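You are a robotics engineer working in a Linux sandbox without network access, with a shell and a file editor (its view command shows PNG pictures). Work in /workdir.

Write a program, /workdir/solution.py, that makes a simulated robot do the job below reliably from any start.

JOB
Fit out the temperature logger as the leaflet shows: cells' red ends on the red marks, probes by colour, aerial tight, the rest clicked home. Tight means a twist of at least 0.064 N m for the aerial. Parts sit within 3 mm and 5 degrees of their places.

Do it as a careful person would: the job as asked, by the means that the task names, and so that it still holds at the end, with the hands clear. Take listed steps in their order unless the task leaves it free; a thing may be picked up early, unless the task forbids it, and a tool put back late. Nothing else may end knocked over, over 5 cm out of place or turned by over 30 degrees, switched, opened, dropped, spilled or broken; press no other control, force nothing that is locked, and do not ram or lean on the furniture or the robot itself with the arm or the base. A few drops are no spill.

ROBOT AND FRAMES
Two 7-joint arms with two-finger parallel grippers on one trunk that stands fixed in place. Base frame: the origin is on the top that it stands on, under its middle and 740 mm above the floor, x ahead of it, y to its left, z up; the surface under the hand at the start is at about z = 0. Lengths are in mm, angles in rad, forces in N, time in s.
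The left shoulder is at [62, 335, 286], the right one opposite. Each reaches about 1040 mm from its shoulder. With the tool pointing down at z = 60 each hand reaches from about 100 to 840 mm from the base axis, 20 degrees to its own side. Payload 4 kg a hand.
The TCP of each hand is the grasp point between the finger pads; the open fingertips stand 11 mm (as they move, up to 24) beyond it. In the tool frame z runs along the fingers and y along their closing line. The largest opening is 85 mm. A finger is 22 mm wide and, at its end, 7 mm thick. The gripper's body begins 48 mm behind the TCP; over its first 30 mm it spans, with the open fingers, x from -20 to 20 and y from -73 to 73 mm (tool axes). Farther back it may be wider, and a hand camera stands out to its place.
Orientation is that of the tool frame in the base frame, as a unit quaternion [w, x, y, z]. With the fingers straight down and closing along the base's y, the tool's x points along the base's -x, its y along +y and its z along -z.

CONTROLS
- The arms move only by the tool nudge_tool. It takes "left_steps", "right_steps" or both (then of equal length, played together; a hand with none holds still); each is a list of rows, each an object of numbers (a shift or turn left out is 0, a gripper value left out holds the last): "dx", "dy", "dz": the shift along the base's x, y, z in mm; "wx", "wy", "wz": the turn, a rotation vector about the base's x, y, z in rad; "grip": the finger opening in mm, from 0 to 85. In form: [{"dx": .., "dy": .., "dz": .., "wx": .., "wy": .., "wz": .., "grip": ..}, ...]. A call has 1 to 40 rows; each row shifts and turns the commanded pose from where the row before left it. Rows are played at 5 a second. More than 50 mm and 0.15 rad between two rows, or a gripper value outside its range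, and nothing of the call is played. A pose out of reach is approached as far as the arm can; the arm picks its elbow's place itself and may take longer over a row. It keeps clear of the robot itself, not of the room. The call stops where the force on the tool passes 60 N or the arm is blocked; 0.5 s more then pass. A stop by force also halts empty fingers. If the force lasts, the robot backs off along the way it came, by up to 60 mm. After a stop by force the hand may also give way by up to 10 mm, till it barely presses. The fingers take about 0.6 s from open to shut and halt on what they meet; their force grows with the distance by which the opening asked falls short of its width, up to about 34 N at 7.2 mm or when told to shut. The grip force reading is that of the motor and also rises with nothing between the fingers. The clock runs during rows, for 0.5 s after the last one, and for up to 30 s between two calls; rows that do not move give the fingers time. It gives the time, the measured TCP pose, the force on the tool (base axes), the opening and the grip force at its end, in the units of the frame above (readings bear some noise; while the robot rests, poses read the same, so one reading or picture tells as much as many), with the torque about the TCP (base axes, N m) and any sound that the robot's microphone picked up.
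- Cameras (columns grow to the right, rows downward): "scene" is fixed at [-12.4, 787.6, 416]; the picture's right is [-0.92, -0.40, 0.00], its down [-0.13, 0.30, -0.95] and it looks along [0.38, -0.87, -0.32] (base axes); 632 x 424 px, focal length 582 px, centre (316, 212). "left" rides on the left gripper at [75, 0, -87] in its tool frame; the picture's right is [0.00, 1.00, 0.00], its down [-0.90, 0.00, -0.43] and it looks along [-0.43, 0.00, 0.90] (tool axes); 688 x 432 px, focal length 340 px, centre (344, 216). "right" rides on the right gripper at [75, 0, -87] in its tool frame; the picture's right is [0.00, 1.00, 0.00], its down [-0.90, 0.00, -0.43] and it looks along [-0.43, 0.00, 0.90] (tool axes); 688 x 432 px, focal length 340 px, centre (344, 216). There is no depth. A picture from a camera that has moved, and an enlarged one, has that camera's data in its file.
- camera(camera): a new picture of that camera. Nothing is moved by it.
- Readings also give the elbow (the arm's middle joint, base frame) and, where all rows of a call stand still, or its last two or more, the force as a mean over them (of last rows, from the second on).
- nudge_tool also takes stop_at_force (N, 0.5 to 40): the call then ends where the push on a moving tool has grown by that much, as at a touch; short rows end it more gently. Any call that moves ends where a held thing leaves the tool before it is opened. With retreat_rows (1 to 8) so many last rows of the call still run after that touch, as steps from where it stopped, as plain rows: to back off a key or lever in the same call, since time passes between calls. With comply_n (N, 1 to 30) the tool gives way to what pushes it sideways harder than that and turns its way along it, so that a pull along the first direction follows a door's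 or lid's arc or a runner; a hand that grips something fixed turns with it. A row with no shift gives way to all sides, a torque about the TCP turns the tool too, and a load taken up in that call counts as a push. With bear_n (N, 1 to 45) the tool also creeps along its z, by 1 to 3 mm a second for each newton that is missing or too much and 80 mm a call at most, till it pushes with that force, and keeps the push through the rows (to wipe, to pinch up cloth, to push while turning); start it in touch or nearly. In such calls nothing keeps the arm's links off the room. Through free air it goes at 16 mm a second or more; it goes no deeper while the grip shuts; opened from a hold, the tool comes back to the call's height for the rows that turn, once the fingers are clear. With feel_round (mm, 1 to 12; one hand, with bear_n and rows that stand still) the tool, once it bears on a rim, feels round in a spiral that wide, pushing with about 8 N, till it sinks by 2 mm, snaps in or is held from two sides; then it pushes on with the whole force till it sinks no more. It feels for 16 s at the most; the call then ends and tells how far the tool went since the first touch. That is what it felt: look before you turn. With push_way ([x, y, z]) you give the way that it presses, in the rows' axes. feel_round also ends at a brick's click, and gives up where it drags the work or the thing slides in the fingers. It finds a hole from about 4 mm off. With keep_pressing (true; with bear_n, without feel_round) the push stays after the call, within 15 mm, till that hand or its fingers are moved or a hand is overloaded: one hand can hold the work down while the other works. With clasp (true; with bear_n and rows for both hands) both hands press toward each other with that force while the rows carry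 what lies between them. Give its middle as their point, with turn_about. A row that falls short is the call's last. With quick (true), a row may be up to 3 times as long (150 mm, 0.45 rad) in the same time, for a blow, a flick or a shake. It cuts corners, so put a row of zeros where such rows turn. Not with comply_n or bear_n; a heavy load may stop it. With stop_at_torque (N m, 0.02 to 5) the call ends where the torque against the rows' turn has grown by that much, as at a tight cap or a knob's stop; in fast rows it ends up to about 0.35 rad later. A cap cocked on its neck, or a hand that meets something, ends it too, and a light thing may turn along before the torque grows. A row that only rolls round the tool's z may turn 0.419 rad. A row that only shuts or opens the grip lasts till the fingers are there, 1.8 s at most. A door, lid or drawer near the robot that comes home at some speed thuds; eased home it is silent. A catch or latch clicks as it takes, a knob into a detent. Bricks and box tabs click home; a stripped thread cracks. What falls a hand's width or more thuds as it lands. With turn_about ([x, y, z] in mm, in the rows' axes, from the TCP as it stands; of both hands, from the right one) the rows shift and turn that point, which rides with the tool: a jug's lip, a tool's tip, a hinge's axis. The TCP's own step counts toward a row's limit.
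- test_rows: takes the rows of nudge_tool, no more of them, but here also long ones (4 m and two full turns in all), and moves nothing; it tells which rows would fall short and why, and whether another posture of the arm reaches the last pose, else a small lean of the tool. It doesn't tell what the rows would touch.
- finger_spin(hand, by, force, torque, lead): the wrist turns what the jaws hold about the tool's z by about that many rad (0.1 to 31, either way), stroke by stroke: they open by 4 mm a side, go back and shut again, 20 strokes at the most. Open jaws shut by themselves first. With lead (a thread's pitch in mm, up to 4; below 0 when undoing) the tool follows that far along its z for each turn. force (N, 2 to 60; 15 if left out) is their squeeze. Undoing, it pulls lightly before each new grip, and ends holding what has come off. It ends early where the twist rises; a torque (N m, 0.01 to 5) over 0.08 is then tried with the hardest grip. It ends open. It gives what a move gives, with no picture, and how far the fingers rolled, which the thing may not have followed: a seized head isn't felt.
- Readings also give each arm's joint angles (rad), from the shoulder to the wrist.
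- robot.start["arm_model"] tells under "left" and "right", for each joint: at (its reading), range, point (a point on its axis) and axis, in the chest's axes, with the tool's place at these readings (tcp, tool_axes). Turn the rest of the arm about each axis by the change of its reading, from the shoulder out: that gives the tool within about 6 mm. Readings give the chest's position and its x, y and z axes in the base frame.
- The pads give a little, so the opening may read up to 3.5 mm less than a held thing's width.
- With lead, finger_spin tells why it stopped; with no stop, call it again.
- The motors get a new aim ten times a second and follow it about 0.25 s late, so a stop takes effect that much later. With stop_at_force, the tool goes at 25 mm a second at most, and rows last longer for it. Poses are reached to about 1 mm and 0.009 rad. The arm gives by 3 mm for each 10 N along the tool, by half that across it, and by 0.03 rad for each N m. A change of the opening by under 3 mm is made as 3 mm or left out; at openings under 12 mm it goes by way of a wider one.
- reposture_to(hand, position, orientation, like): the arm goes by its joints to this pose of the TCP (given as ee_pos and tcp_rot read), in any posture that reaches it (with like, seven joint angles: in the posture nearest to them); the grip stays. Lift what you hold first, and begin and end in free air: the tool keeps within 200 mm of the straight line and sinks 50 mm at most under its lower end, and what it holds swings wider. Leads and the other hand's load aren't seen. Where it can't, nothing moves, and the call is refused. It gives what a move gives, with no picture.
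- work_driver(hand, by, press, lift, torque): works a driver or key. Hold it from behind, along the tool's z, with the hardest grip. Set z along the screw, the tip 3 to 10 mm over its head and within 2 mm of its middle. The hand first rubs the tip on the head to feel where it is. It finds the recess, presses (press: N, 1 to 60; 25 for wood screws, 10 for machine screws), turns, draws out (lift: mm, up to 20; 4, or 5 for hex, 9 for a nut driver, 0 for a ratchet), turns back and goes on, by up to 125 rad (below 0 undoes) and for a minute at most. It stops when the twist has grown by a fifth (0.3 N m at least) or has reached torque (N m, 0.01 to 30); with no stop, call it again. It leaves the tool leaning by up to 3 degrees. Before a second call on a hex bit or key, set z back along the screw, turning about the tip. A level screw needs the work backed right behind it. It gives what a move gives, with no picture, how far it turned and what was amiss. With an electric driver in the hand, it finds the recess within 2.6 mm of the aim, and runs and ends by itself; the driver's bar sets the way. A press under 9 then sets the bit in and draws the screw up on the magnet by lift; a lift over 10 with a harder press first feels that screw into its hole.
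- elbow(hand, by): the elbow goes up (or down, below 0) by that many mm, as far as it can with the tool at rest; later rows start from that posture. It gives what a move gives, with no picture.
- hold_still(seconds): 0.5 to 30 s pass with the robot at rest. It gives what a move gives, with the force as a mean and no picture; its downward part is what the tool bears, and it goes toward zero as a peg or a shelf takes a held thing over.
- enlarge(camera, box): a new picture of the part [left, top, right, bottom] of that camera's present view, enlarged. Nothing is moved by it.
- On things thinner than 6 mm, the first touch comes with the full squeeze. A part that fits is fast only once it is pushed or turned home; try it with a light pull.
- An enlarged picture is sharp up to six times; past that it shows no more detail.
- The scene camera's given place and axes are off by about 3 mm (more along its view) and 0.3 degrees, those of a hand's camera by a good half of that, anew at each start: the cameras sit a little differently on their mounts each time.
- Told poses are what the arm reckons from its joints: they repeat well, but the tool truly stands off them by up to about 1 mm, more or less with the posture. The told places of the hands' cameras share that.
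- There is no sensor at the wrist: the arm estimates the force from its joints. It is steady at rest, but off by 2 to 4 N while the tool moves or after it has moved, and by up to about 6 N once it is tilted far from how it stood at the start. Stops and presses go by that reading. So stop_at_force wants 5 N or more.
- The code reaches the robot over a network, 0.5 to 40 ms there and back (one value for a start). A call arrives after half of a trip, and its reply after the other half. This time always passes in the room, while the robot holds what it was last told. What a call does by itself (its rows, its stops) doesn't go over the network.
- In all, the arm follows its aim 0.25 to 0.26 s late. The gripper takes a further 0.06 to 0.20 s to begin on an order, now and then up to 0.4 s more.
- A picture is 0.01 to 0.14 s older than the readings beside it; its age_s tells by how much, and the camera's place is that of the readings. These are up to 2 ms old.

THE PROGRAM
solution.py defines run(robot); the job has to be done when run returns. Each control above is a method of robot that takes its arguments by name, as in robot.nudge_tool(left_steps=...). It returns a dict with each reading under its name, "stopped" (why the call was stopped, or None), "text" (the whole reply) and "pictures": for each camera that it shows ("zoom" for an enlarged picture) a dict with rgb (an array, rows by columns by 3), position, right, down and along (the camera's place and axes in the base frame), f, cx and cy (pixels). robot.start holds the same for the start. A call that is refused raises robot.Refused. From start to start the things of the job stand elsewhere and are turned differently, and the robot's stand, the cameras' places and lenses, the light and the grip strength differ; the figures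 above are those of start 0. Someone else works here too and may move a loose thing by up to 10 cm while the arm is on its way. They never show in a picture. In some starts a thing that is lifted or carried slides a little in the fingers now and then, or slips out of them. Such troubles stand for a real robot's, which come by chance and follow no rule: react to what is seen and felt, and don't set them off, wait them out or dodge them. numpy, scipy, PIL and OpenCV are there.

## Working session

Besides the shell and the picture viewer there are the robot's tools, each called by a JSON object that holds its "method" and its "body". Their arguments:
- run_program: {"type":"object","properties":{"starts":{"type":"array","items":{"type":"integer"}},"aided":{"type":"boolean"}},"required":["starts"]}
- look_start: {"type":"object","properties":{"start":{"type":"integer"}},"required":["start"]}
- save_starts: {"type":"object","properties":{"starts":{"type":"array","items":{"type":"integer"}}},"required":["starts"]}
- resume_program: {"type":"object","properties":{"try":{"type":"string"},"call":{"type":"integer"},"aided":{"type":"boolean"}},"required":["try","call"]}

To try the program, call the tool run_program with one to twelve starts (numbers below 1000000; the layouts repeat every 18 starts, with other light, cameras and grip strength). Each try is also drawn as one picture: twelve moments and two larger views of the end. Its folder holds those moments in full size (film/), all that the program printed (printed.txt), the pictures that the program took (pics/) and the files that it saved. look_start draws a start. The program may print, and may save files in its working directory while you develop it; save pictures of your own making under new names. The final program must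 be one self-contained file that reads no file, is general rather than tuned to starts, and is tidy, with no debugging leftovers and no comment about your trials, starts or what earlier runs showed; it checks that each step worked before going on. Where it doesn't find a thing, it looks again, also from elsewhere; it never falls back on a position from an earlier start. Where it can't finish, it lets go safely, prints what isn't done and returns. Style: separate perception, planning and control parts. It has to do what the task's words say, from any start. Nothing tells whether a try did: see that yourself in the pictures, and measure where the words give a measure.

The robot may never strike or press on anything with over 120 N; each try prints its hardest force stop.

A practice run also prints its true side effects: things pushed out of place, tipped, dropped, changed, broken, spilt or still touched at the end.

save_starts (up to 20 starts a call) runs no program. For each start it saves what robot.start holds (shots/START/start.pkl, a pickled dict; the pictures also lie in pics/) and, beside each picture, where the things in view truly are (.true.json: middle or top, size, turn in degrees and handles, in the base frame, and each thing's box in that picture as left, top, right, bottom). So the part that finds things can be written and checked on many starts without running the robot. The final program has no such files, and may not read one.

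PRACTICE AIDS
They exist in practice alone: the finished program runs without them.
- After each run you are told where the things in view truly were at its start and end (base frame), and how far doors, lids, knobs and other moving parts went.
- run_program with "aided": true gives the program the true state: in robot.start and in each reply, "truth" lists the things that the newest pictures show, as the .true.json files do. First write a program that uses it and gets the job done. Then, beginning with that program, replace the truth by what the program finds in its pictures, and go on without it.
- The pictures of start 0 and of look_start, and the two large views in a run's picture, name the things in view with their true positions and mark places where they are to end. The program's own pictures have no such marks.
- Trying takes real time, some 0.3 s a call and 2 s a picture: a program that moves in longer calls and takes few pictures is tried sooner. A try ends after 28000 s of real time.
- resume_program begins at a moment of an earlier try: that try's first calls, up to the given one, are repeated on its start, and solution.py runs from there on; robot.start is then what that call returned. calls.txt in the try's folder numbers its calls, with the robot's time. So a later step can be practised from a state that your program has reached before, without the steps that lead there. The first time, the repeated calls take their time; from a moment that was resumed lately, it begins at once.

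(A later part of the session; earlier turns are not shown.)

View /workdir/view/c21.png

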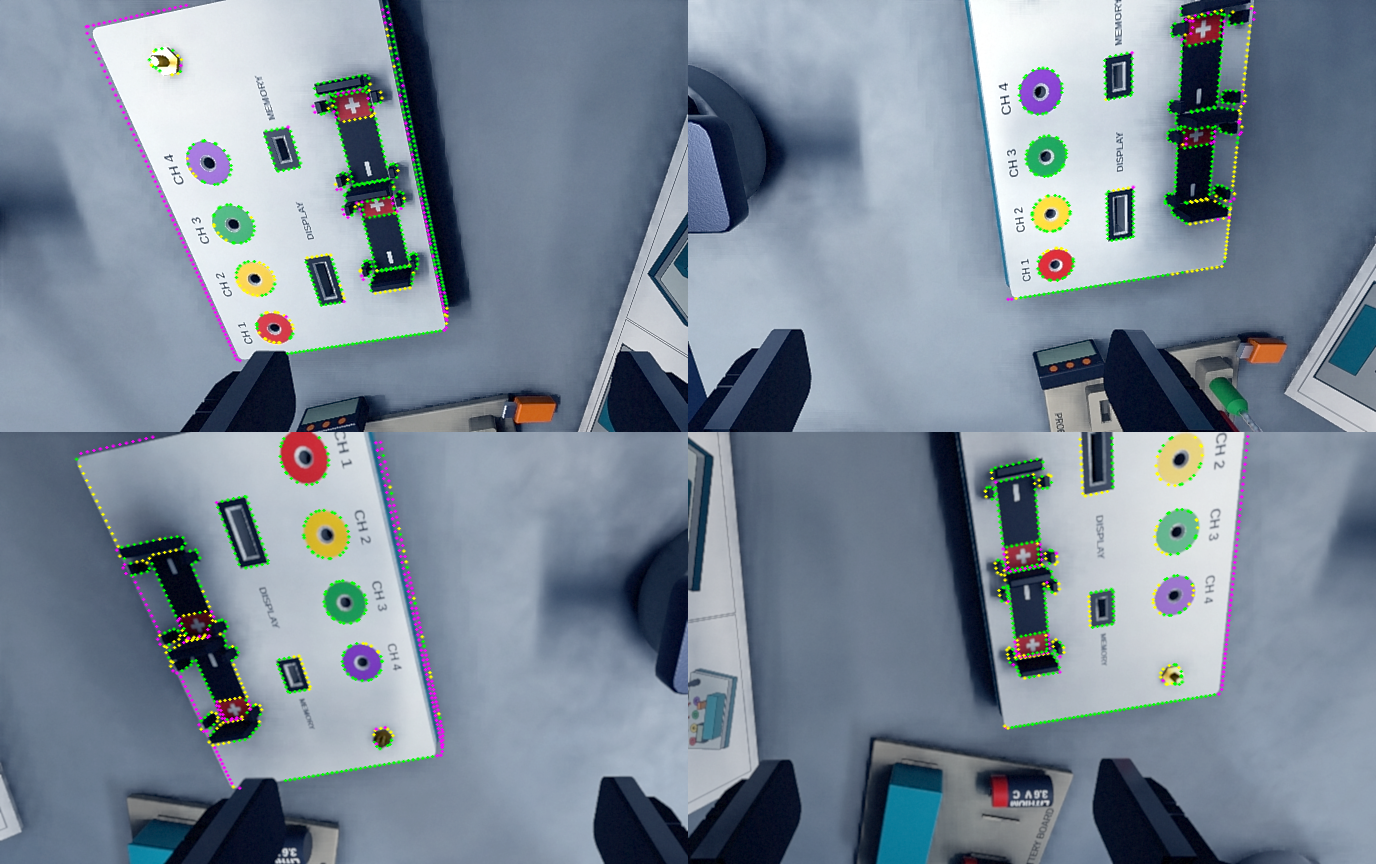

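```bash
cd /workdir && ls -la . src dev && cat src/a_geometry.py
```

```text
.:
total 68
drwxr-xr-x  9 agent agent  4096 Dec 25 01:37 .
drwxr-xr-x 22 root  root   4096 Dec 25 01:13 ..
drwxr-xr-x  2 agent agent  4096 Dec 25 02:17 dev
drwxr-xr-x  2 agent agent  4096 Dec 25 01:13 pics
drwxr-xr-x 22 agent agent  4096 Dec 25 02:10 runs
drwxr-xr-x 28 agent agent  4096 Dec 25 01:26 shots
-rw-r--r--  1 agent agent 31210 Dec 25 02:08 solution.py
drwxr-xr-x  2 agent agent  4096 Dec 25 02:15 src
drwxr-xr-x  3 agent agent  4096 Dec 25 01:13 start0
drwxr-xr-x  2 agent agent  4096 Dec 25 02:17 view

dev:
total 252
drwxr-xr-x 2 agent agent   4096 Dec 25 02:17 .
drwxr-xr-x 9 agent agent   4096 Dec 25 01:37 ..
-rw-r--r-- 1 agent agent   1554 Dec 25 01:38 am.py
-rw-r--r-- 1 agent agent   3329 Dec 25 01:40 arm0.py
-rw-r--r-- 1 agent agent    715 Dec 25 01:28 ba0.py
-rw-r--r-- 1 agent agent   2590 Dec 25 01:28 ba1.py
-rw-r--r-- 1 agent agent    380 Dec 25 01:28 cal0.pkl
-rw-r--r-- 1 agent agent 118461 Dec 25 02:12 cols.pkl
-rw-r--r-- 1 agent agent   1140 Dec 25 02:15 common.py
-rw-r--r-- 1 agent agent    492 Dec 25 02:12 data.py
-rw-r--r-- 1 agent agent    991 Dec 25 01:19 e1.py
-rw-r--r-- 1 agent agent   1658 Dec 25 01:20 e2.py
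-rw-r--r-- 1 agent agent   1323 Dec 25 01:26 e3.py
-rw-r--r-- 1 agent agent   2018 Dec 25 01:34 e4.py
-rw-r--r-- 1 agent agent   6339 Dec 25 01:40 e5.py
-rw-r--r-- 1 agent agent    758 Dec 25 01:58 e6.py
-rw-r--r-- 1 agent agent   4085 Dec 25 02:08 e7.py
-rw-r--r-- 1 agent agent    730 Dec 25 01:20 grid.py
-rw-r--r-- 1 agent agent   2976 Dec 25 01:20 lib0.py
-rw-r--r-- 1 agent agent    436 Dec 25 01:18 list.py
-rw-r--r-- 1 agent agent    472 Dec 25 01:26 list2.py
-rw-r--r-- 1 agent agent    669 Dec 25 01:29 m1.py
-rw-r--r-- 1 agent agent    420 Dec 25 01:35 m2.py
-rw-r--r-- 1 agent agent   1386 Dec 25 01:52 m3.py
-rw-r--r-- 1 agent agent   1921 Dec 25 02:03 m4.py
-rw-r--r-- 1 agent agent   1779 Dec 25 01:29 meas.py
-rw-r--r-- 1 agent agent    515 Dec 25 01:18 mont.py
-rw-r--r-- 1 agent agent    492 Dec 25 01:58 t1.py
-rw-r--r-- 1 agent agent    470 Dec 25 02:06 t2.py
-rw-r--r-- 1 agent agent    921 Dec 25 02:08 t3.py
-rw-r--r-- 1 agent agent   2317 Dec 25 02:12 t4.py
-rw-r--r-- 1 agent agent   1445 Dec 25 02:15 t5.py
-rw-r--r-- 1 agent agent    980 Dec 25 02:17 t6.py
-rw-r--r-- 1 agent agent    732 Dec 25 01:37 tk.py

src:
total 64
drwxr-xr-x 2 agent agent  4096 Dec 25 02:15 .
drwxr-xr-x 9 agent agent  4096 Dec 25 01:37 ..
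-rw-r--r-- 1 agent agent  3375 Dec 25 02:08 a_geometry.py
-rw-r--r-- 1 agent agent 15095 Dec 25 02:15 b_models.py
-rw-r--r-- 1 agent agent 18849 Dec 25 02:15 c_perception.py
-rw-r--r-- 1 agent agent  9200 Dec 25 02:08 d_planning.py
-rw-r--r-- 1 agent agent  3523 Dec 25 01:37 kin.py
"""Fits out the temperature logger: cells, cover, display, memory stick, aerial, probes.

The file has five parts: geometry, models, perception, planning and control.
Lengths are in mm, angles in rad, forces in N. A pose is a 4 x 4 matrix.
"""
import functools
import itertools
import math
from dataclasses import dataclass

import cv2
import numpy as np
from scipy.spatial import ConvexHull
from scipy.spatial.transform import Rotation

# =====================================================================================
# Geometry
# =====================================================================================

X, Y, Z = np.eye(3)


def unit(v):
    v = np.asarray(v, float)
    return v / np.maximum(np.linalg.norm(v, axis=-1, keepdims=True), 1e-12)


def wrap(angle):
    return (angle + math.pi) % math.tau - math.pi


def rot(vector):
    """The rotation matrix of a rotation vector."""
    return cv2.Rodrigues(np.asarray(vector, float))[0]


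def rotvec(matrix):
    return Rotation.from_matrix(matrix[:3, :3]).as_rotvec()


def rot_between(a, b):
    """The smallest rotation that takes direction a to direction b."""
    axis = np.cross(a, b)
    if np.linalg.norm(axis) < 1e-9:
        axis = np.cross(a, X if abs(unit(a)[0]) < 0.9 else Y)
    return rot(unit(axis) * angle_between(a, b))


def angle_between(a, b):
    return math.acos(float(np.clip(unit(a) @ unit(b), -1, 1)))


def frame(rotation=None, place=(0, 0, 0)):
    pose = np.eye(4)
    if rotation is not None:
        pose[:3, :3] = rotation
    pose[:3, 3] = place
    return pose


def flat(x, y, z, yaw=0.0):
    return frame(rot(Z * yaw), (x, y, z))


def inverse(pose):
    return frame(pose[:3, :3].T, -pose[:3, :3].T @ pose[:3, 3])


def carry(pose, points):
    """Points of a frame, expressed in its parent."""
    return np.asarray(points, float) @ pose[:3, :3].T + pose[:3, 3]


def shifted(pose, by):
    return frame(pose[:3, :3], pose[:3, 3] + by)


def yaw_of(pose):
    return math.atan2(pose[1, 0], pose[0, 0])


def distance(a, b):
    return float(np.linalg.norm(a[:3, 3] - b[:3, 3]))


def turn_between(a, b):
    return float(np.linalg.norm(rotvec(a[:3, :3] @ b[:3, :3].T)))


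def disc(radius):
    return cv2.getStructuringElement(cv2.MORPH_ELLIPSE, (2 * radius + 1,) * 2)


TOOL_DOWN = np.diag([-1.0, 1.0, -1.0])
CAMERA_PLACE = np.array([75.0, 0.0, -87.0])


def tool_rotation(heading, lean=(0, 0, 0)):
    """Fingers down with the camera facing along heading, then leant by a level rotation vector."""
    return rot(lean) @ rot(Z * heading) @ TOOL_DOWN


def heading_and_lean(pose):
    lean = rot_between(-Z, pose[:3, 2])
    return yaw_of(lean.T @ pose[:3, :3] @ TOOL_DOWN), rotvec(lean)


def tool_line(start, end, extra_turns=0, step=15.0, turn_step=0.1):
    """Tool poses on a straight line; the heading goes the short way, plus whole extra turns."""
    heading, lean = heading_and_lean(start)
    end_heading, end_lean = heading_and_lean(end)
    spin = wrap(end_heading - heading) + math.tau * extra_turns
    turn = abs(spin) + np.linalg.norm(end_lean - lean)
    count = max(1, math.ceil(distance(start, end) / step), math.ceil(turn / turn_step))
    return [frame(tool_rotation(heading + s * spin, lean + s * (end_lean - lean)),
                  start[:3, 3] + s * (end[:3, 3] - start[:3, 3]))
            for s in np.arange(1, count + 1) / count]
```

```bash
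cd /workdir && cat src/b_models.py
```

```text
# =====================================================================================
# Models
# =====================================================================================

PLAIN, DARK, WHITE, BEIGE, SCREEN, RED, ORANGE, YELLOW, GREEN, TEAL, PURPLE = range(11)
NOTHING = -1


class Solid:
    """A convex body of one colour. A very thin one stands for a printed mark."""

    def __init__(self, colour, corners):
        hull = ConvexHull(corners)
        self.colour = colour
        self.corners = hull.points[hull.vertices]
        self.centre = (self.corners.min(0) + self.corners.max(0)) / 2
        self.radius = np.linalg.norm(self.corners - self.centre, axis=1).max()
        self.triangles = hull.points[hull.simplices]
        self.planes, self.face_of = np.unique(hull.equations.round(5) + 0.0, axis=0,
                                              return_inverse=True)
        pairs = [(i, k, j) for i, others in enumerate(hull.neighbors) for k, j in enumerate(others)
                 if self.face_of[i] < self.face_of[j]]
        self.edges = np.array([np.delete(self.triangles[i], k, axis=0) for i, k, _ in pairs])
        self.edge_faces = np.array([self.face_of[[i, j]] for i, _, j in pairs])

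    def heights(self, points):
        """How far points lie above the plane of each face."""
        return points @ self.planes[:, :3].T + self.planes[:, 3]

    def cast(self, origins, directions):
        """How far each ray goes before it enters the solid; infinite where it misses."""
        slope = directions @ self.planes[:, :3].T
        slope[np.abs(slope) < 1e-9] = 1e-9
        reach = -self.heights(origins) / slope
        enter = np.where(slope < 0, reach, 0).max(1)
        return np.where(enter < np.where(slope > 0, reach, np.inf).min(1), enter, np.inf)

    def skin(self, spacing):
        """Points spread evenly over the surface, with their normals and the area of each."""
        a, b, c = self.triangles.transpose(1, 0, 2)
        areas = np.cumsum(np.linalg.norm(np.cross(b - a, c - a), axis=1) / 2)
        count = max(10, int(areas[-1] / spacing ** 2))
        steps = np.arange(count) + 0.5
        which = np.searchsorted(areas, steps * areas[-1] / count)
        u, v = np.outer((0.7548777, 0.5698403), steps)[..., None] % 1
        u, v = np.where(u + v > 1, (1 - u, 1 - v), (u, v))
        points = a[which] + u * (b - a)[which] + v * (c - a)[which]
        return points, self.planes[self.face_of[which], :3], np.full(count, areas[-1] / count)

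    def wires(self, spacing):
        """Points along all edges."""
        return np.concatenate([np.linspace(a, b, 2 + int(np.linalg.norm(b - a) / spacing))
                               for a, b in self.edges])

    def outline(self, eye, spacing):
        """Points on the outline as seen from the eye, and the direction of the edge at each."""
        facing = self.heights(eye)[self.edge_faces] > 0
        starts, ends = self.edges[facing[:, 0] != facing[:, 1]].transpose(1, 0, 2)
        seen = np.linalg.norm(np.cross(ends - starts, unit(starts - eye)), axis=1)
        if not len(seen):
            return np.empty((0, 3)), np.empty((0, 3))
        total = np.cumsum(seen)
        marks = np.arange(spacing / 2, total[-1], spacing)
        which = np.searchsorted(total, marks)
        share = ((total[which] - marks) / seen[which])[:, None]
        return ends[which] + share * (starts - ends)[which], unit(ends - starts)[which]


def block(colour, size, centre, bevel=0.0):
    corners = [np.multiply(signs, np.divide(size, 2) - bevel * (1 - keep))
               for signs in itertools.product((-1, 1), repeat=3) for keep in np.eye(3)]
    return Solid(colour, np.add(corners, centre))


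def turned(colour, profile, x=0.0, y=0.0, sides=24):
    """A solid of revolution about an upright axis; the profile lists radius and height."""
    angles = (np.arange(sides) + 0.5) * math.tau / sides
    grow = 1 + (math.pi / sides) ** 2 / 3
    return Solid(colour, [(x + grow * r * math.cos(a), y + grow * r * math.sin(a), z)
                          for r, z in profile for a in angles])


def patch(colour, width, depth, x, y, z):
    return block(colour, (width, depth, 0.04), (x, y, z + 0.02))


def spot(colour, diameter, x, y, z):
    return turned(colour, [(diameter / 2, z), (diameter / 2, z + 0.04)], x, y)


class Shape:
    """Solids that move as one."""

    def __init__(self, solids):
        self.solids = solids
        self.corners = np.concatenate([solid.corners for solid in solids])
        self.centre = (self.corners.min(0) + self.corners.max(0)) / 2
        self.radius = np.linalg.norm(self.corners - self.centre, axis=1).max()

    def cast(self, origins, directions):
        """The distance and the colour of what each ray meets first."""
        origins = np.broadcast_to(origins, directions.shape)
        reach, colour = np.full(len(directions), np.inf), np.full(len(directions), NOTHING)
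        close = np.flatnonzero(passes_near(self, origins, directions))
        for solid in self.solids if len(close) else ():
            rays = close[passes_near(solid, origins[close], directions[close])]
            if len(rays):
                hit = solid.cast(origins[rays], directions[rays])
                first = hit < reach[rays]
                reach[rays[first]], colour[rays[first]] = hit[first], solid.colour
        return reach, colour

    def holds(self, points, margin=0.0):
        """Which points lie inside, or within the margin."""
        return np.any([solid.heights(points).max(1) < margin for solid in self.solids], axis=0)

    def cloud(self):
        """Surface points, close enough for checks on room."""
        step = max(3.0, self.radius / 20)
        return thinned(np.concatenate([solid.wires(step) for solid in self.solids]
                                      + [solid.skin(1.5 * step)[0] for solid in self.solids]), step / 3)


def passes_near(body, origins, directions):
    offset = body.centre - origins
    along = np.einsum("ij,ij->i", offset, directions)
    return np.einsum("ij,ij->i", offset, offset) - along ** 2 < body.radius ** 2


def thinned(points, spacing):
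    return points[np.unique((points / spacing).round(), axis=0, return_index=True)[1]]


def tip_reach(gap):
    """How far the fingertips stand beyond the TCP."""
    return math.sqrt(57.1 ** 2 - (gap / 2 - 5.6) ** 2) - 32.9


def link(half_width, radius, start, end):
    """A bar of the finger linkage between two (y, z) points."""
    ring = [(radius * math.cos(a), radius * math.sin(a)) for a in np.arange(8) * math.tau / 8]
    return Solid(DARK, [(x, y + dy, z + dz) for x in (-half_width, half_width)
                        for y, z in (start, end) for dy, dz in ring])


HAND_BODY = Shape([
    block(DARK, (40, 84, 52), (0, 0, -74)), block(DARK, (24, 44, 38), (-45, 0, -102)),
    block(DARK, (30, 32, 32), (81, 0, -98)), block(DARK, (35, 32, 20), (52, 0, -115)),
    block(DARK, (52, 90, 35), (56, 0, -152)), turned(DARK, [(38, -100), (38, -145)], sides=12),
    turned(DARK, [(48, -145), (56, -300), (56, -360)], sides=12)])


@functools.cache
def fingers(gap):
    """Both fingers with their linkages, in the tool frame; the gap is a whole number."""
    tip, solids = tip_reach(gap), []
    for side in (-1, 1):
        face = side * gap / 2
        elbow = (face + side * 27, tip - 49)
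        knuckle = (side * (57.5 + 0.1 * gap), -63.5 - 0.29 * gap)
        pad = [(x * width, face + side * y, tip - z) for x in (-1, 1) for y in (0, 7)
               for width, z in ((9.5, 0), (11, 1.5), (11, 37.5))]
        solids += [Solid(DARK, pad), block(DARK, (15, 5.5, 42), (0, face + side * 9.75, tip - 28)),
                   link(19.5, 6.5, (face + side * 6.5, tip - 43), (side * 13, -78)),
                   link(13, 6, (face + side * 6.5, tip - 43), elbow),
                   link(13, 6, elbow, knuckle), link(13, 6, knuckle, (side * 30, -85))]
    return Shape(solids)


STAND = Shape([turned(PLAIN, [(58, 0), (58, 800)], 60, y, 12) for y in (-330, 330)]
              + [turned(PLAIN, [(60, 0), (60, 110)], sides=12),
                 turned(PLAIN, [(35, 0), (35, 800)], sides=12),
                 block(PLAIN, (210, 70, 140), (0, 0, 70))])


class Kind(Shape):
    """What a thing looks like, how it can lie, and how it is held and fitted.

    keys: the colours that it is first picked out by.  downs: the directions, in its own frame,
    that point down when it rests.  spins: how many turns about its z leave it looking the same.
    level: the height of its frame, for a thing that always stands flat on the table.
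    """

    def __init__(self, solids, keys, downs=(-Z,), spins=1, grips=(), fitting=None, level=None):
        super().__init__(solids)
        self.keys, self.grips, self.fitting, self.level = keys, grips, fitting, level
        self.rests = [rot_between(down, -Z) for down in unit(downs)]
        self.twins = [flat(0, 0, 0, k * math.tau / spins) for k in range(spins)]
        self.is_round = spins > 4

    def flecks(self):
        """Open surface points: their places, normals, areas and colours."""
        parts = []
        for solid in self.solids:
            points, normals, areas = solid.skin(min(self.radius / 6, solid.radius / 2.5))
            keep = ~self.holds(points + 0.02 * normals) & (solid.colour != PLAIN)
            parts.append((points[keep], normals[keep], areas[keep],
                          np.full(keep.sum(), solid.colour)))
        return [np.concatenate(column) for column in zip(*parts)]


@dataclass
class Grip:
    """A family of grasps: the jaws close along one axis of the part, and tilt about it."""
    axis: np.ndarray
    width: float
    point: tuple
    depths: tuple
    cost: float = 0.0


@dataclass
class Fitting:
    """How a part goes in: the depth of its way in, its hardest push and the most lean allowed."""
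    depth: float
    force: float
    lean: float


CASE_HEIGHT = 36.2
SOCKETS = {PURPLE: (30, 40), GREEN: (-8, 40), YELLOW: (-46, 40), RED: (-84, 40)}
DISPLAY_SLOT, STICK_SLOT, STUD, BAY_Y, BAY_XS = (-55, -5), (30, -5), (84, 40), -51, (28.5, -28.5)


def case_solids():
    solids = [block(WHITE, (214, 154, 12), (0, 0, -6), 1.2),
              block(PLAIN, (214, 154, CASE_HEIGHT - 12), (0, 0, -6 - CASE_HEIGHT / 2)),
              patch(DARK, 35, 17, *DISPLAY_SLOT, 0), patch(DARK, 22.7, 15.2, *STICK_SLOT, 0),
              turned(PLAIN, [(6.5, 0), (6.5, 3)], *STUD, 6), turned(PLAIN, [(3, 3), (3, 12)], *STUD)]
    solids += [spot(colour, 25, x, y, 0) for colour, (x, y) in SOCKETS.items()]
    solids += [block(DARK, (5.4, 24.6, 21), (x, BAY_Y, 10.5)) for x in (-57.4, -0.3, 56.8)]
    for x in BAY_XS:
        solids += [patch(DARK, 50, 22, x - 0.3, BAY_Y, 0), patch(RED, 13.5, 19, x + 17, BAY_Y, 0.04)]
        solids += [block(DARK, (6, 3.3, 16), (x - 0.3 + dx, BAY_Y + dy, 8))
                   for dx in (-20.1, 20.1) for dy in (-15.3, 15.3)]
    return solids


def probe_kind(colour):
    return Kind([turned(PLAIN, [(2.4, -14), (3, -13.4), (3, 0)]),
                 turned(colour, [(7.4, 0), (8, 0.6), (8, 24), (3.6, 30)]),
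                 turned(PLAIN, [(2.5, 30), (2.5, 70.5), (1.2, 72)])],
                [colour], (-Z, X), 24, [Grip(Y, 16, (0, 0, 12), (6, 2, -1, -3))],
                Fitting(14, 22, 1.0))


def leaflet_piece(colour, across, up, lift):
    """A rectangle on the leaflet, which leans back from its front edge."""
    return Solid(colour, [(x, -95.6 + 0.49 * s - lift + back, 0.872 * s)
                          for x in across for s in up for back in (0, 0.05)])


CASE = Kind(case_solids(), list(SOCKETS), level=CASE_HEIGHT)
CELL = Kind([turned(DARK, [(12.4, -25), (13, -24.4), (13, 12.2)]),
             turned(RED, [(13, 12.2), (13, 23.8)]), turned(PLAIN, [(3.5, 23.8), (3.5, 25)])],
            [RED], (X, -Z), 24,
            [Grip(Y, 26, (0, 0, 0), (7, 4)), Grip(Z, 50, (0, 0, 0), (7, 4), 0.5)],
            Fitting(21, 18, 0.45))
COVER = Kind([block(TEAL, (128, 42, 32), (0, 0, 16), 0.8)], [TEAL], (-Z, Y, Z), 2,
             [Grip(Y, 42, (x, 0, 16), (6, 2, -3), abs(x) / 30) for x in (0, -18, 18, -36, 36)]
             + [Grip(Z, 32, (0, 0, 16), (-8,), 0.5)],
             Fitting(26, 22, 0.3))
DISPLAY = Kind([block(DARK, (54, 34, 16), (0, 0, 8), 1.1), block(PLAIN, (24, 6, 8), (0, 0, -4)),
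                patch(SCREEN, 46.5, 18.5, 0, 4.7, 16)]
               + [spot(ORANGE, 6, x, -10.8, 16) for x in (-13.6, 0, 13.6)], [DARK, SCREEN],
               (-Z, (0, 0.55, -1), (0, -0.55, -1), Y, -Y, X, -X, Z), 1,
               [Grip(X, 54, (0, 0, 8), (6.5, 3, 0, -3)), Grip(Y, 34, (0, 0, 8), (6.5, 3, 0, -3), 0.1)],
               Fitting(8, 22, 0.85))
STICK = Kind([block(ORANGE, (19, 12, 34), (0, 0, 17), 0.9), block(PLAIN, (12, 4.5, 11), (0, 0, -5.5))],
             [ORANGE], (Y, X, -Z, Z), 2,
             [Grip(axis, width, (0, 0, z), (4.5, 1, -2, -4), 0.1 * k)
              for axis, width in ((X, 19), (Y, 12)) for k, z in enumerate((13, 20))],
             Fitting(11, 22, 1.0))
AERIAL = Kind([turned(DARK, [(9, 0), (9, 15), (5.5, 28)]),
               turned(DARK, [(5.5, 28), (4.2, 81.5), (3.2, 84), (1.2, 85)])], [DARK], (-Z, X), 24,
              [Grip(Y, 18, (0, 0, 12), (2, -1, -4.8))], Fitting(9, 6, 0.08))
PROBES = {colour: probe_kind(colour) for colour in SOCKETS}
PROBE_BOARD = Kind([block(BEIGE, (170, 170, 10), (0, 0, 5)), block(BEIGE, (146, 24, 16), (0, 58, 18)),
                    block(BEIGE, (48, 28, 10), (-40, -36, 15)), patch(DARK, 26, 8, -40, -36, 20),
                    block(BEIGE, (24, 16, 13), (50, -48, 16.5)), patch(DARK, 14, 6, 50, -48, 23)],
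                   [BEIGE], level=0)
BATTERY_BOARD = Kind([block(BEIGE, (160, 170, 10), (0, 0, 5))], [BEIGE], spins=2, level=0)
LEAFLET = Kind([leaflet_piece(PLAIN, (-210, 210), (0, 305), 0)]
               + [leaflet_piece(WHITE, (x, x + 6), (0, 305), 0.1) for x in (-210, 204)]
               + [leaflet_piece(WHITE, (-204, 204), (s, s + 6), 0.1) for s in (0, 299)], [], level=0)


@dataclass(eq=False)
class Thing:
    """One thing on the table. A part has seats: the poses that it may end in, in the case's frame."""
    name: str
    kind: Shape
    pose: np.ndarray = None
    seats: tuple = ()
    fitted: bool = False

    @property
    def middle(self):
        return carry(self.pose, self.kind.centre)


def job_parts():
    """The parts in the leaflet's order."""
    bays = tuple(frame(rot(Y * math.pi / 2), (x, BAY_Y, 13)) for x in BAY_XS)
    names = {PURPLE: "purple", GREEN: "green", YELLOW: "yellow", RED: "red"}
    return [Thing("first cell", CELL, seats=bays[:1]), Thing("second cell", CELL, seats=bays[1:]),
            Thing("cover", COVER, seats=(flat(0, BAY_Y, 0),)),
            Thing("display", DISPLAY, seats=(flat(*DISPLAY_SLOT, 0),)),
            Thing("memory stick", STICK, seats=(flat(*STICK_SLOT, 0),)),
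            Thing("aerial", AERIAL, seats=(flat(*STUD, 3),))] + [
            Thing(f"{names[colour]} probe", PROBES[colour], seats=(flat(*socket, 0),))
            for colour, socket in SOCKETS.items()]
```

```bash
cd /workdir && cat src/c_perception.py
```

```text
# =====================================================================================
# Perception
# =====================================================================================

HUES = {RED: (357, 9, 14), ORANGE: (19, 8, 13), YELLOW: (42, 10, 15), GREEN: (138, 22, 32),
        TEAL: (189, 12, 20), PURPLE: (276, 22, 34)}


def ramp(value, zero_at, one_at):
    return np.clip((value - zero_at) / (one_at - zero_at), 0, 1)


def likeness(pixels):
    """How well pixels fit each colour, from 0 to 1. The fourth channel is the light round about."""
    red, green, blue, around = np.moveaxis(pixels, -1, 0)
    hue, saturation, value = cv2.split(cv2.cvtColor(pixels[..., :3].copy(), cv2.COLOR_RGB2HSV))
    vivid = ramp(saturation * value / (value + 15), 0.33, 0.52)
    warmth = (red - blue) / (red + blue + 20) - 0.125 * np.log((value + 1) / 130)
    greenness = (green - 0.7 * red - 0.3 * blue) / (value + 20)
    relative = (value + 10) / (around + 10)
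    like = np.empty((11, *value.shape), np.float32)
    for colour, (middle, inner, outer) in HUES.items():
        like[colour] = vivid * ramp(np.abs((hue - middle + 180) % 360 - 180), outer, inner)
    dark = np.maximum(ramp(value, 45, 25), ramp(relative, 0.75, 0.5) * ramp(value, 115, 75))
    like[DARK] = dark * (1 - like[RED:].max(0))
    like[WHITE] = ramp(relative, 0.85, 1.15) * (1 - vivid)
    like[SCREEN] = ramp(greenness, 0.02, 0.06) * (1 - vivid) * (1 - dark)
    like[BEIGE] = ramp(warmth, 0.03, 0.09) * (1 - vivid) * (1 - like[SCREEN]) * (1 - dark)
    like[PLAIN] = 0.7 - 0.4 * vivid
    return like


class Camera:
    """What has been learnt about one hand's camera: its colour cast and its error of mounting."""

    def __init__(self):
        self.cast = np.ones(3, np.float32)
        self.error = np.eye(4)

    def balance(self, views):
        """Takes the middle colour of the table top for grey."""
        pixels = np.concatenate([view.rgb[:270:4, 120:560:4].reshape(-1, 3) for view in views])
        pixels = pixels[(pixels.mean(1) > 60) & (pixels.max(1) < 235)].astype(np.float32)
        if len(pixels):
            self.cast = np.median(pixels / pixels.mean(1, keepdims=True), axis=0)


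class View:
    """One picture of a hand's camera, with the place of the camera and of the fingers."""

    def __init__(self, picture, camera, tool, gap):
        self.rgb, self.camera, self.focal = picture["rgb"], camera, picture["f"]
        self.centre = np.array([picture["cx"], picture["cy"]]) - 0.5
        self.told = frame(np.transpose([picture[k] for k in ("right", "down", "along")]),
                          picture["position"])
        self.fingers = Thing("fingers", fingers(round(gap)), tool)

    @property
    def pose(self):
        return self.told @ self.camera.error

    def project(self, points):
        pose = self.pose
        local = (points - pose[:3, 3]) @ pose[:3, :3]
        return self.centre + self.focal * local[..., :2] / np.maximum(local[..., 2:], 1)

    def contains(self, places, margin=0):
        return np.all((places > margin) & (places < np.array(self.rgb.shape[1::-1]) - 1 - margin), -1)

    def scale(self, points):
        """Pixels to the millimetre at the points."""
        return self.focal / np.maximum((points - self.pose[:3, 3]) @ self.pose[:3, 2], 1)

    def pixels(self):
        colours = cv2.GaussianBlur(self.rgb / self.camera.cast, (0, 0), 0.6)
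        small = cv2.resize(colours.max(2), None, fx=1 / 8, fy=1 / 8, interpolation=cv2.INTER_AREA)
        around = cv2.GaussianBlur(small, (0, 0), 25 * self.focal / max(self.told[2, 3], 150) / 8)
        return np.dstack([colours, cv2.resize(around, self.rgb.shape[1::-1])])

    def colours(self):
        half = cv2.resize(self.pixels, None, fx=0.5, fy=0.5, interpolation=cv2.INTER_AREA)
        return (2 * likeness(half) - 1).astype(np.float16)

    def shadow(self, solids, pose):
        """The part of the half-size picture that the solids cover."""
        mask = np.zeros(self.colours.shape[1:], np.uint8)
        for solid in solids:
            points = carry(pose, solid.corners if solid.radius < 100 else solid.wires(40))
            points = points[self.scale(points) < self.focal / 15]
            if len(points) > 2:
                corners = (self.project(points) / 2).round().astype(np.int32)
                cv2.fillConvexPoly(mask, cv2.convexHull(corners), 1)
        return cv2.dilate(mask, disc(2)) > 0

    def evidence(self, colours, others):
        """For each colour, a half-size map from -1 to 1 that leaves out what others account for."""
        maps = np.zeros(self.colours.shape, np.float32)
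        unseen = self.shadow(self.fingers.kind.solids, self.fingers.pose)
        for thing in others:
            if thing.kind in (LEAFLET, STAND):
                unseen |= self.shadow(thing.kind.solids, thing.pose)
        for colour in colours:
            maps[colour] = np.where(unseen, 0, self.colours[colour])
            for thing in others:
                alike = [solid for solid in thing.kind.solids if solid.colour == colour]
                if alike:
                    taken = self.shadow(alike, thing.pose)
                    maps[colour][taken] = np.minimum(maps[colour][taken], -0.2)
        maps[:, [0, -1]] = maps[:, :, [0, -1]] = 0
        return maps


class Search:
    """A rough search for one kind of thing, by where its colours show in several views."""

    def __init__(self, kind, views, others, in_hand=False):
        self.kind, self.views, self.in_hand = kind, views, in_hand
        self.maps = [view.evidence(set(kind.flecks[3]), others) for view in views]
        self.random = np.random.default_rng(0)

    @staticmethod
    def _read(view, maps, colours, points):
        places = (view.project(points) / 2 + 0.25).astype(np.int32)
        return maps[colours, np.clip(places[..., 1], 0, maps.shape[1] - 1),
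                    np.clip(places[..., 0], 0, maps.shape[2] - 1)]

    def score(self, poses):
        """The area over which each pose agrees with the pictures, less that where it doesn't."""
        if len(poses) > 400:
            return np.concatenate([self.score(poses[i:i + 400]) for i in range(0, len(poses), 400)])
        points, normals, areas, colours = self.kind.flecks
        turned_back = poses[:, :3, :3].transpose(0, 2, 1)
        places = points @ turned_back + poses[:, None, :3, 3]
        total = np.zeros(len(poses))
        for view, maps in zip(self.views, self.maps):
            eyes = (turned_back @ (view.pose[:3, 3] - poses[:, :3, 3])[..., None])[..., 0]
            facing = np.maximum(unit(eyes - self.kind.centre) @ normals.T, 0)
            total += (facing * self._read(view, maps, colours, places)) @ areas
        lowest = (poses[:, 2, :3] @ self.kind.corners.T).min(1) + poses[:, 2, 3]
        return total - np.abs(total) * ramp(lowest, -3, -15)

    def peaks(self, colour, low, high):
        """The places between two corners where most views show the colour."""
        size = max(math.sqrt(self.kind.flecks[2][self.kind.flecks[3] == colour].sum()) / 10, 3)
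        step = max(size, (high - low)[:2].max() / 220)
        grid = np.stack(np.meshgrid(*(np.arange(a, b, d) for a, b, d in zip(
            low, high, (step, step, max(2 * step, 9)))), indexing="ij"), -1)
        votes = sum(self._read(view, maps, colour, grid) for view, maps in zip(self.views, self.maps))
        votes = cv2.GaussianBlur(votes, (0, 0), 1.2 * size / step).reshape(votes.shape)
        best = votes.max(2)
        rows, columns = np.nonzero((best >= cv2.dilate(best, disc(3))) & (best > 0))
        order = np.argsort(-best[rows, columns])[:10 if colour == DARK else 4]
        return [grid[i, j, votes[i, j].argmax()] for i, j in zip(rows[order], columns[order])]

    def guesses(self, low, high):
        """Every way of lying that puts a key colour on one of its peaks."""
        points, normals, areas, colours = self.kind.flecks
        poses = []
        count = 24 if self.kind.level is None else 72
        for key in self.kind.keys:
            peaks = self.peaks(key, low, high)
            for rest in self.kind.rests:
                weights = areas * (colours == key) * np.maximum(normals @ rest[2] + 0.3, 0)
                if weights.sum() > 0:
                    anchor = weights @ points / weights.sum()
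                    spun = self.kind.is_round and abs(rest[2, 2]) > 0.9
                    for yaw in np.arange(1 if spun else count) * math.tau / count:
                        rotation = rot(Z * yaw) @ rest
                        poses += [frame(rotation, peak - rotation @ anchor) for peak in peaks]
        return poses

    def climb(self, pose, spread):
        """Improves a pose by trying small random changes of it."""
        freedom = np.array([1, 1, 1, 1, 1, 1] if self.kind.level is None else [1, 1, 0, 0, 0, 1])
        sizes = freedom * np.repeat([1, 1.5 / self.kind.radius], 3)
        for width in np.geomspace(spread, 1, 7):
            changes = self.random.normal(size=(48, 6)) * sizes * width
            changes[0] = 0
            best = changes[np.argsort(-self.score(changed(pose, changes, self.kind.centre)))[:6]]
            pose = changed(pose, best.mean(0, keepdims=True), self.kind.centre)[0]
        return pose

    def distinct(self, poses, count):
        """The best of the poses, no two of them alike."""
        poses = np.array(poses)
        chosen = []
        for pose in poses[np.argsort(-self.score(poses))[:40 * count]]:
            if all(mismatch(self.kind, pose, other) > 0.4 * self.kind.radius for other in chosen):
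                chosen.append(pose)
                if len(chosen) == count:
                    break
        return chosen

    def best(self, guesses, count):
        if not guesses:
            return []
        if self.kind.level is not None:
            guesses = [shifted(pose, Z * (self.kind.level - pose[2, 3])) for pose in guesses]
        spread = max(3, self.kind.radius / 12)
        return self.distinct([self.climb(pose, spread) for pose in self.distinct(guesses, 2 * count)],
                             count)


def changed(pose, changes, pivot):
    """The pose after each change: a shift, and a turn about a point of its own frame."""
    poses = np.tile(np.eye(4), (len(changes), 1, 1))
    poses[:, :3, :3] = Rotation.from_rotvec(changes[:, 3:]).as_matrix() @ pose[:3, :3]
    poses[:, :3, 3] = carry(pose, pivot) + changes[:, :3] - poses[:, :3, :3] @ pivot
    return poses


def mismatch(kind, a, b):
    """About how far the points of a thing lie apart in two poses, its symmetry allowed for."""
    relative = inverse(a) @ b
    cosine = relative[2, 2] if kind.is_round else max(
        (np.trace(relative @ twin) - 2) / 2 for twin in kind.twins)
    return (np.linalg.norm(carry(relative, kind.centre) - kind.centre)
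            + 0.7 * kind.radius * math.acos(min(max(cosine, -1), 1)))


def first_met(things, eye, points):
    """The distance and colour of what lies first on the lines from the eye through the points."""
    directions = unit(points - eye)
    reach, colour = np.full(len(points), np.inf), np.full(len(points), NOTHING)
    for thing in things:
        hit, met = thing.kind.cast(carry(inverse(thing.pose), eye), directions @ thing.pose[:3, :3])
        colour = np.where(hit < reach, met, colour)
        reach = np.minimum(hit, reach)
    return reach, colour


class Outline:
    """The edges that a thing in a given pose should show in a view."""

    def __init__(self, kind, pose, view, others):
        eye = view.pose[:3, 3]
        spacing = max(min(kind.radius / 22, 3), 2 / view.scale(carry(pose, kind.centre)))
        pieces = []
        for solid in kind.solids:
            points, edges = solid.outline(carry(inverse(pose), eye), spacing)
            points, centre = carry(pose, points), carry(pose, solid.centre)
            outward = unit(np.cross(edges @ pose[:3, :3].T, points - eye))
            outward *= np.sign(np.einsum("ij,ij->i", outward, points - centre))[:, None]
            pieces.append((points, outward, np.full(len(points), solid.colour)))
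        points, outward, inside = (np.concatenate(column) for column in zip(*pieces))
        framed = view.contains(view.project(points), 4)
        points, outward, inside = points[framed], outward[framed], inside[framed]
        probes = np.concatenate([points - 0.3 * outward, points + 0.6 * outward])
        own, own_colour = (v.reshape(2, -1) for v in first_met([Thing("", kind, pose)], eye, probes))
        met, colour = (v.reshape(2, -1) for v in first_met([view.fingers, *others], eye, probes))
        reach = np.linalg.norm(points - eye, axis=1)
        outside = np.where(own[1] < met[1] + 2, own_colour[1],
                           np.where(colour[1] == inside, inside, NOTHING))
        keep = ((own_colour[0] == inside) & (own[0] > reach - 5) & (met.min(0) > reach - 4)
                & (outside != inside))
        self.view, self.spacing = view, spacing
        self.points, self.outward = points[keep], outward[keep]
        self.inside, self.outside = inside[keep], outside[keep]

    def match(self, reach):
        """How far outward, within the reach, the best edge lies from each point, and how good it is."""
        if not len(self.points):
            return np.zeros(0), np.zeros(0)
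        view, index = self.view, np.arange(len(self.points))
        places = view.project(self.points)
        along = unit(view.project(self.points + np.cross(
            self.outward, unit(self.points - view.pose[:3, 3]))) - places)
        across = along[:, ::-1] * (1, -1)
        scale = np.einsum("ij,ij->i", view.project(self.points + self.outward) - places, across)
        across, scale = across * np.sign(scale)[:, None], np.maximum(np.abs(scale), 1e-3)
        half = math.ceil(reach * np.median(scale)) + 1
        steps = np.arange(-half - 3, half + 4)
        lines = (places[:, None] + steps[:, None] * across[:, None]).astype(np.float32)
        profile = sum(cv2.remap(view.pixels, lines + (side * along[:, None]).astype(np.float32), None,
                                cv2.INTER_LINEAR, borderMode=cv2.BORDER_REPLICATE)
                      for side in (-1.5, 0, 1.5)) / 3
        slope = np.linalg.norm(profile[:, 4:-2, :3] - profile[:, 2:-4, :3], axis=2)
        contrast = slope / (profile[:, 3:-3, :3].mean(2) + 25)
        like = likeness(profile)
        inner = like[self.inside, index]
        outer = np.where((self.outside > PLAIN)[:, None], like[self.outside, index],
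                         np.where((self.inside == PLAIN)[:, None], 1, 1 - inner))
        quality = (contrast / (contrast + 0.15) * (0.1 + 0.9 * inner[:, :-6])
                   * (0.3 + 0.7 * outer[:, 6:]))
        padded = np.pad(slope, ((0, 0), (1, 1)), constant_values=1e6)
        quality *= (slope >= padded[:, :-2]) & (slope > padded[:, 2:])
        best = (quality / (1 + (steps[3:-3] / half) ** 2)).argmax(1)
        before, at, after = (padded[index, best + k] for k in range(3))
        fine = np.clip((after - before) / np.maximum(4 * at - 2 * before - 2 * after, 1e-6), -0.5, 0.5)
        return (steps[3:-3][best] + fine) / scale, quality[index, best]


def support(kind, pose, views, others):
    """How well the edges in the views bear out a pose, from 0 to 1, and how much edge is in sight."""
    total = length = 0.0
    for view in views:
        outline = Outline(kind, pose, view, others)
        tolerance = 0.5 + 1 / view.scale(carry(pose, kind.centre))
        offsets, quality = outline.match(1.5 * tolerance)
        total += outline.spacing * (quality / (1 + (offsets / tolerance) ** 4)).sum()
        length += outline.spacing * len(offsets)
    return total / max(length, kind.radius), length


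def leeway(shifts, turns, axes=None):
    """The stiffness with which a fit is held to its first guess, from how far off that may be."""
    axes = np.kron(np.eye(2), np.eye(3) if axes is None else axes[:3, :3])
    return axes @ np.diag(np.concatenate([shifts, turns]) ** -2.0) @ axes.T


LOOSE = leeway((10, 10, 10), (0.3, 0.3, 0.3))
LEVEL = leeway((10, 10, 0.3), (0.001, 0.001, 0.1))
MOUNTING = leeway((1.5, 1.5, 2), (0.003, 0.003, 0.003))


def refine(kind, guess, views, others, stiffness, reaches=(4, 2, 1), camera=None):
    """Fits a pose to the edges in the views. With a camera, its error of mounting is fitted too.

    Each view may also shift a little, since the arm knows its own place only so well.
    """
    pose, size = guess, 12 + 3 * len(views)
    for reach in reaches:
        pivot = carry(pose, kind.centre)
        rows, offsets, weights, noises = [], [], [], []
        for number, view in enumerate(views):
            outline = Outline(kind, pose, view, others)
            offset, quality = outline.match(reach)
            row = np.zeros((len(offset), size))
            row[:, :3], row[:, 3:6] = outline.outward, np.cross(outline.points - pivot, outline.outward)
            if view.camera is camera:
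                lever = np.cross(outline.points - view.pose[:3, 3], outline.outward)
                row[:, 6:12] = -np.hstack([outline.outward @ view.pose[:3, :3], lever @ view.pose[:3, :3]])
            row[:, 12 + 3 * number:15 + 3 * number] = outline.outward
            rows.append(row), offsets.append(offset), weights.append(quality ** 2)
            noises.append(0.2 + 0.4 / view.scale(outline.points))
        rows, offsets, weights, noises = map(np.concatenate, (rows, offsets, weights, noises))
        prior, drift = np.eye(size) / 0.3 ** 2, np.zeros(size)
        prior[:6, :6], prior[6:12, 6:12] = stiffness, MOUNTING
        drift[:6] = *(pivot - carry(guess, kind.centre)), *rotvec(pose @ inverse(guess))
        if camera:
            drift[6:12] = *camera.error[:3, 3], *rotvec(camera.error)
        step = np.zeros(size)
        for width in np.geomspace(reach, reach / 8, 5):
            spread = np.maximum(width, noises)
            weighted = rows.T * weights / (1 + ((rows @ step - offsets) / spread) ** 2) ** 2 / noises ** 2
            step = np.linalg.solve(weighted @ rows + prior, weighted @ offsets - prior @ drift)
        pose = changed(pose, step[None, :6], kind.centre)[0]
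        if camera:
            camera.error = camera.error @ frame(rot(step[9:12]), step[6:9])
    return pose


def locate(kind, views, others, low, high, hints=()):
    """The poses of a kind of thing that the views bear out best, each with its support."""
    search = Search(kind, views, others)
    found = []
    for pose in search.best(search.guesses(low, high) + list(hints), 5):
        pose = refine(kind, pose, views, others, LOOSE if kind.level is None else LEVEL)
        found.append((support(kind, pose, views, others)[0], search.score(pose[None])[0], pose))
    return found
```

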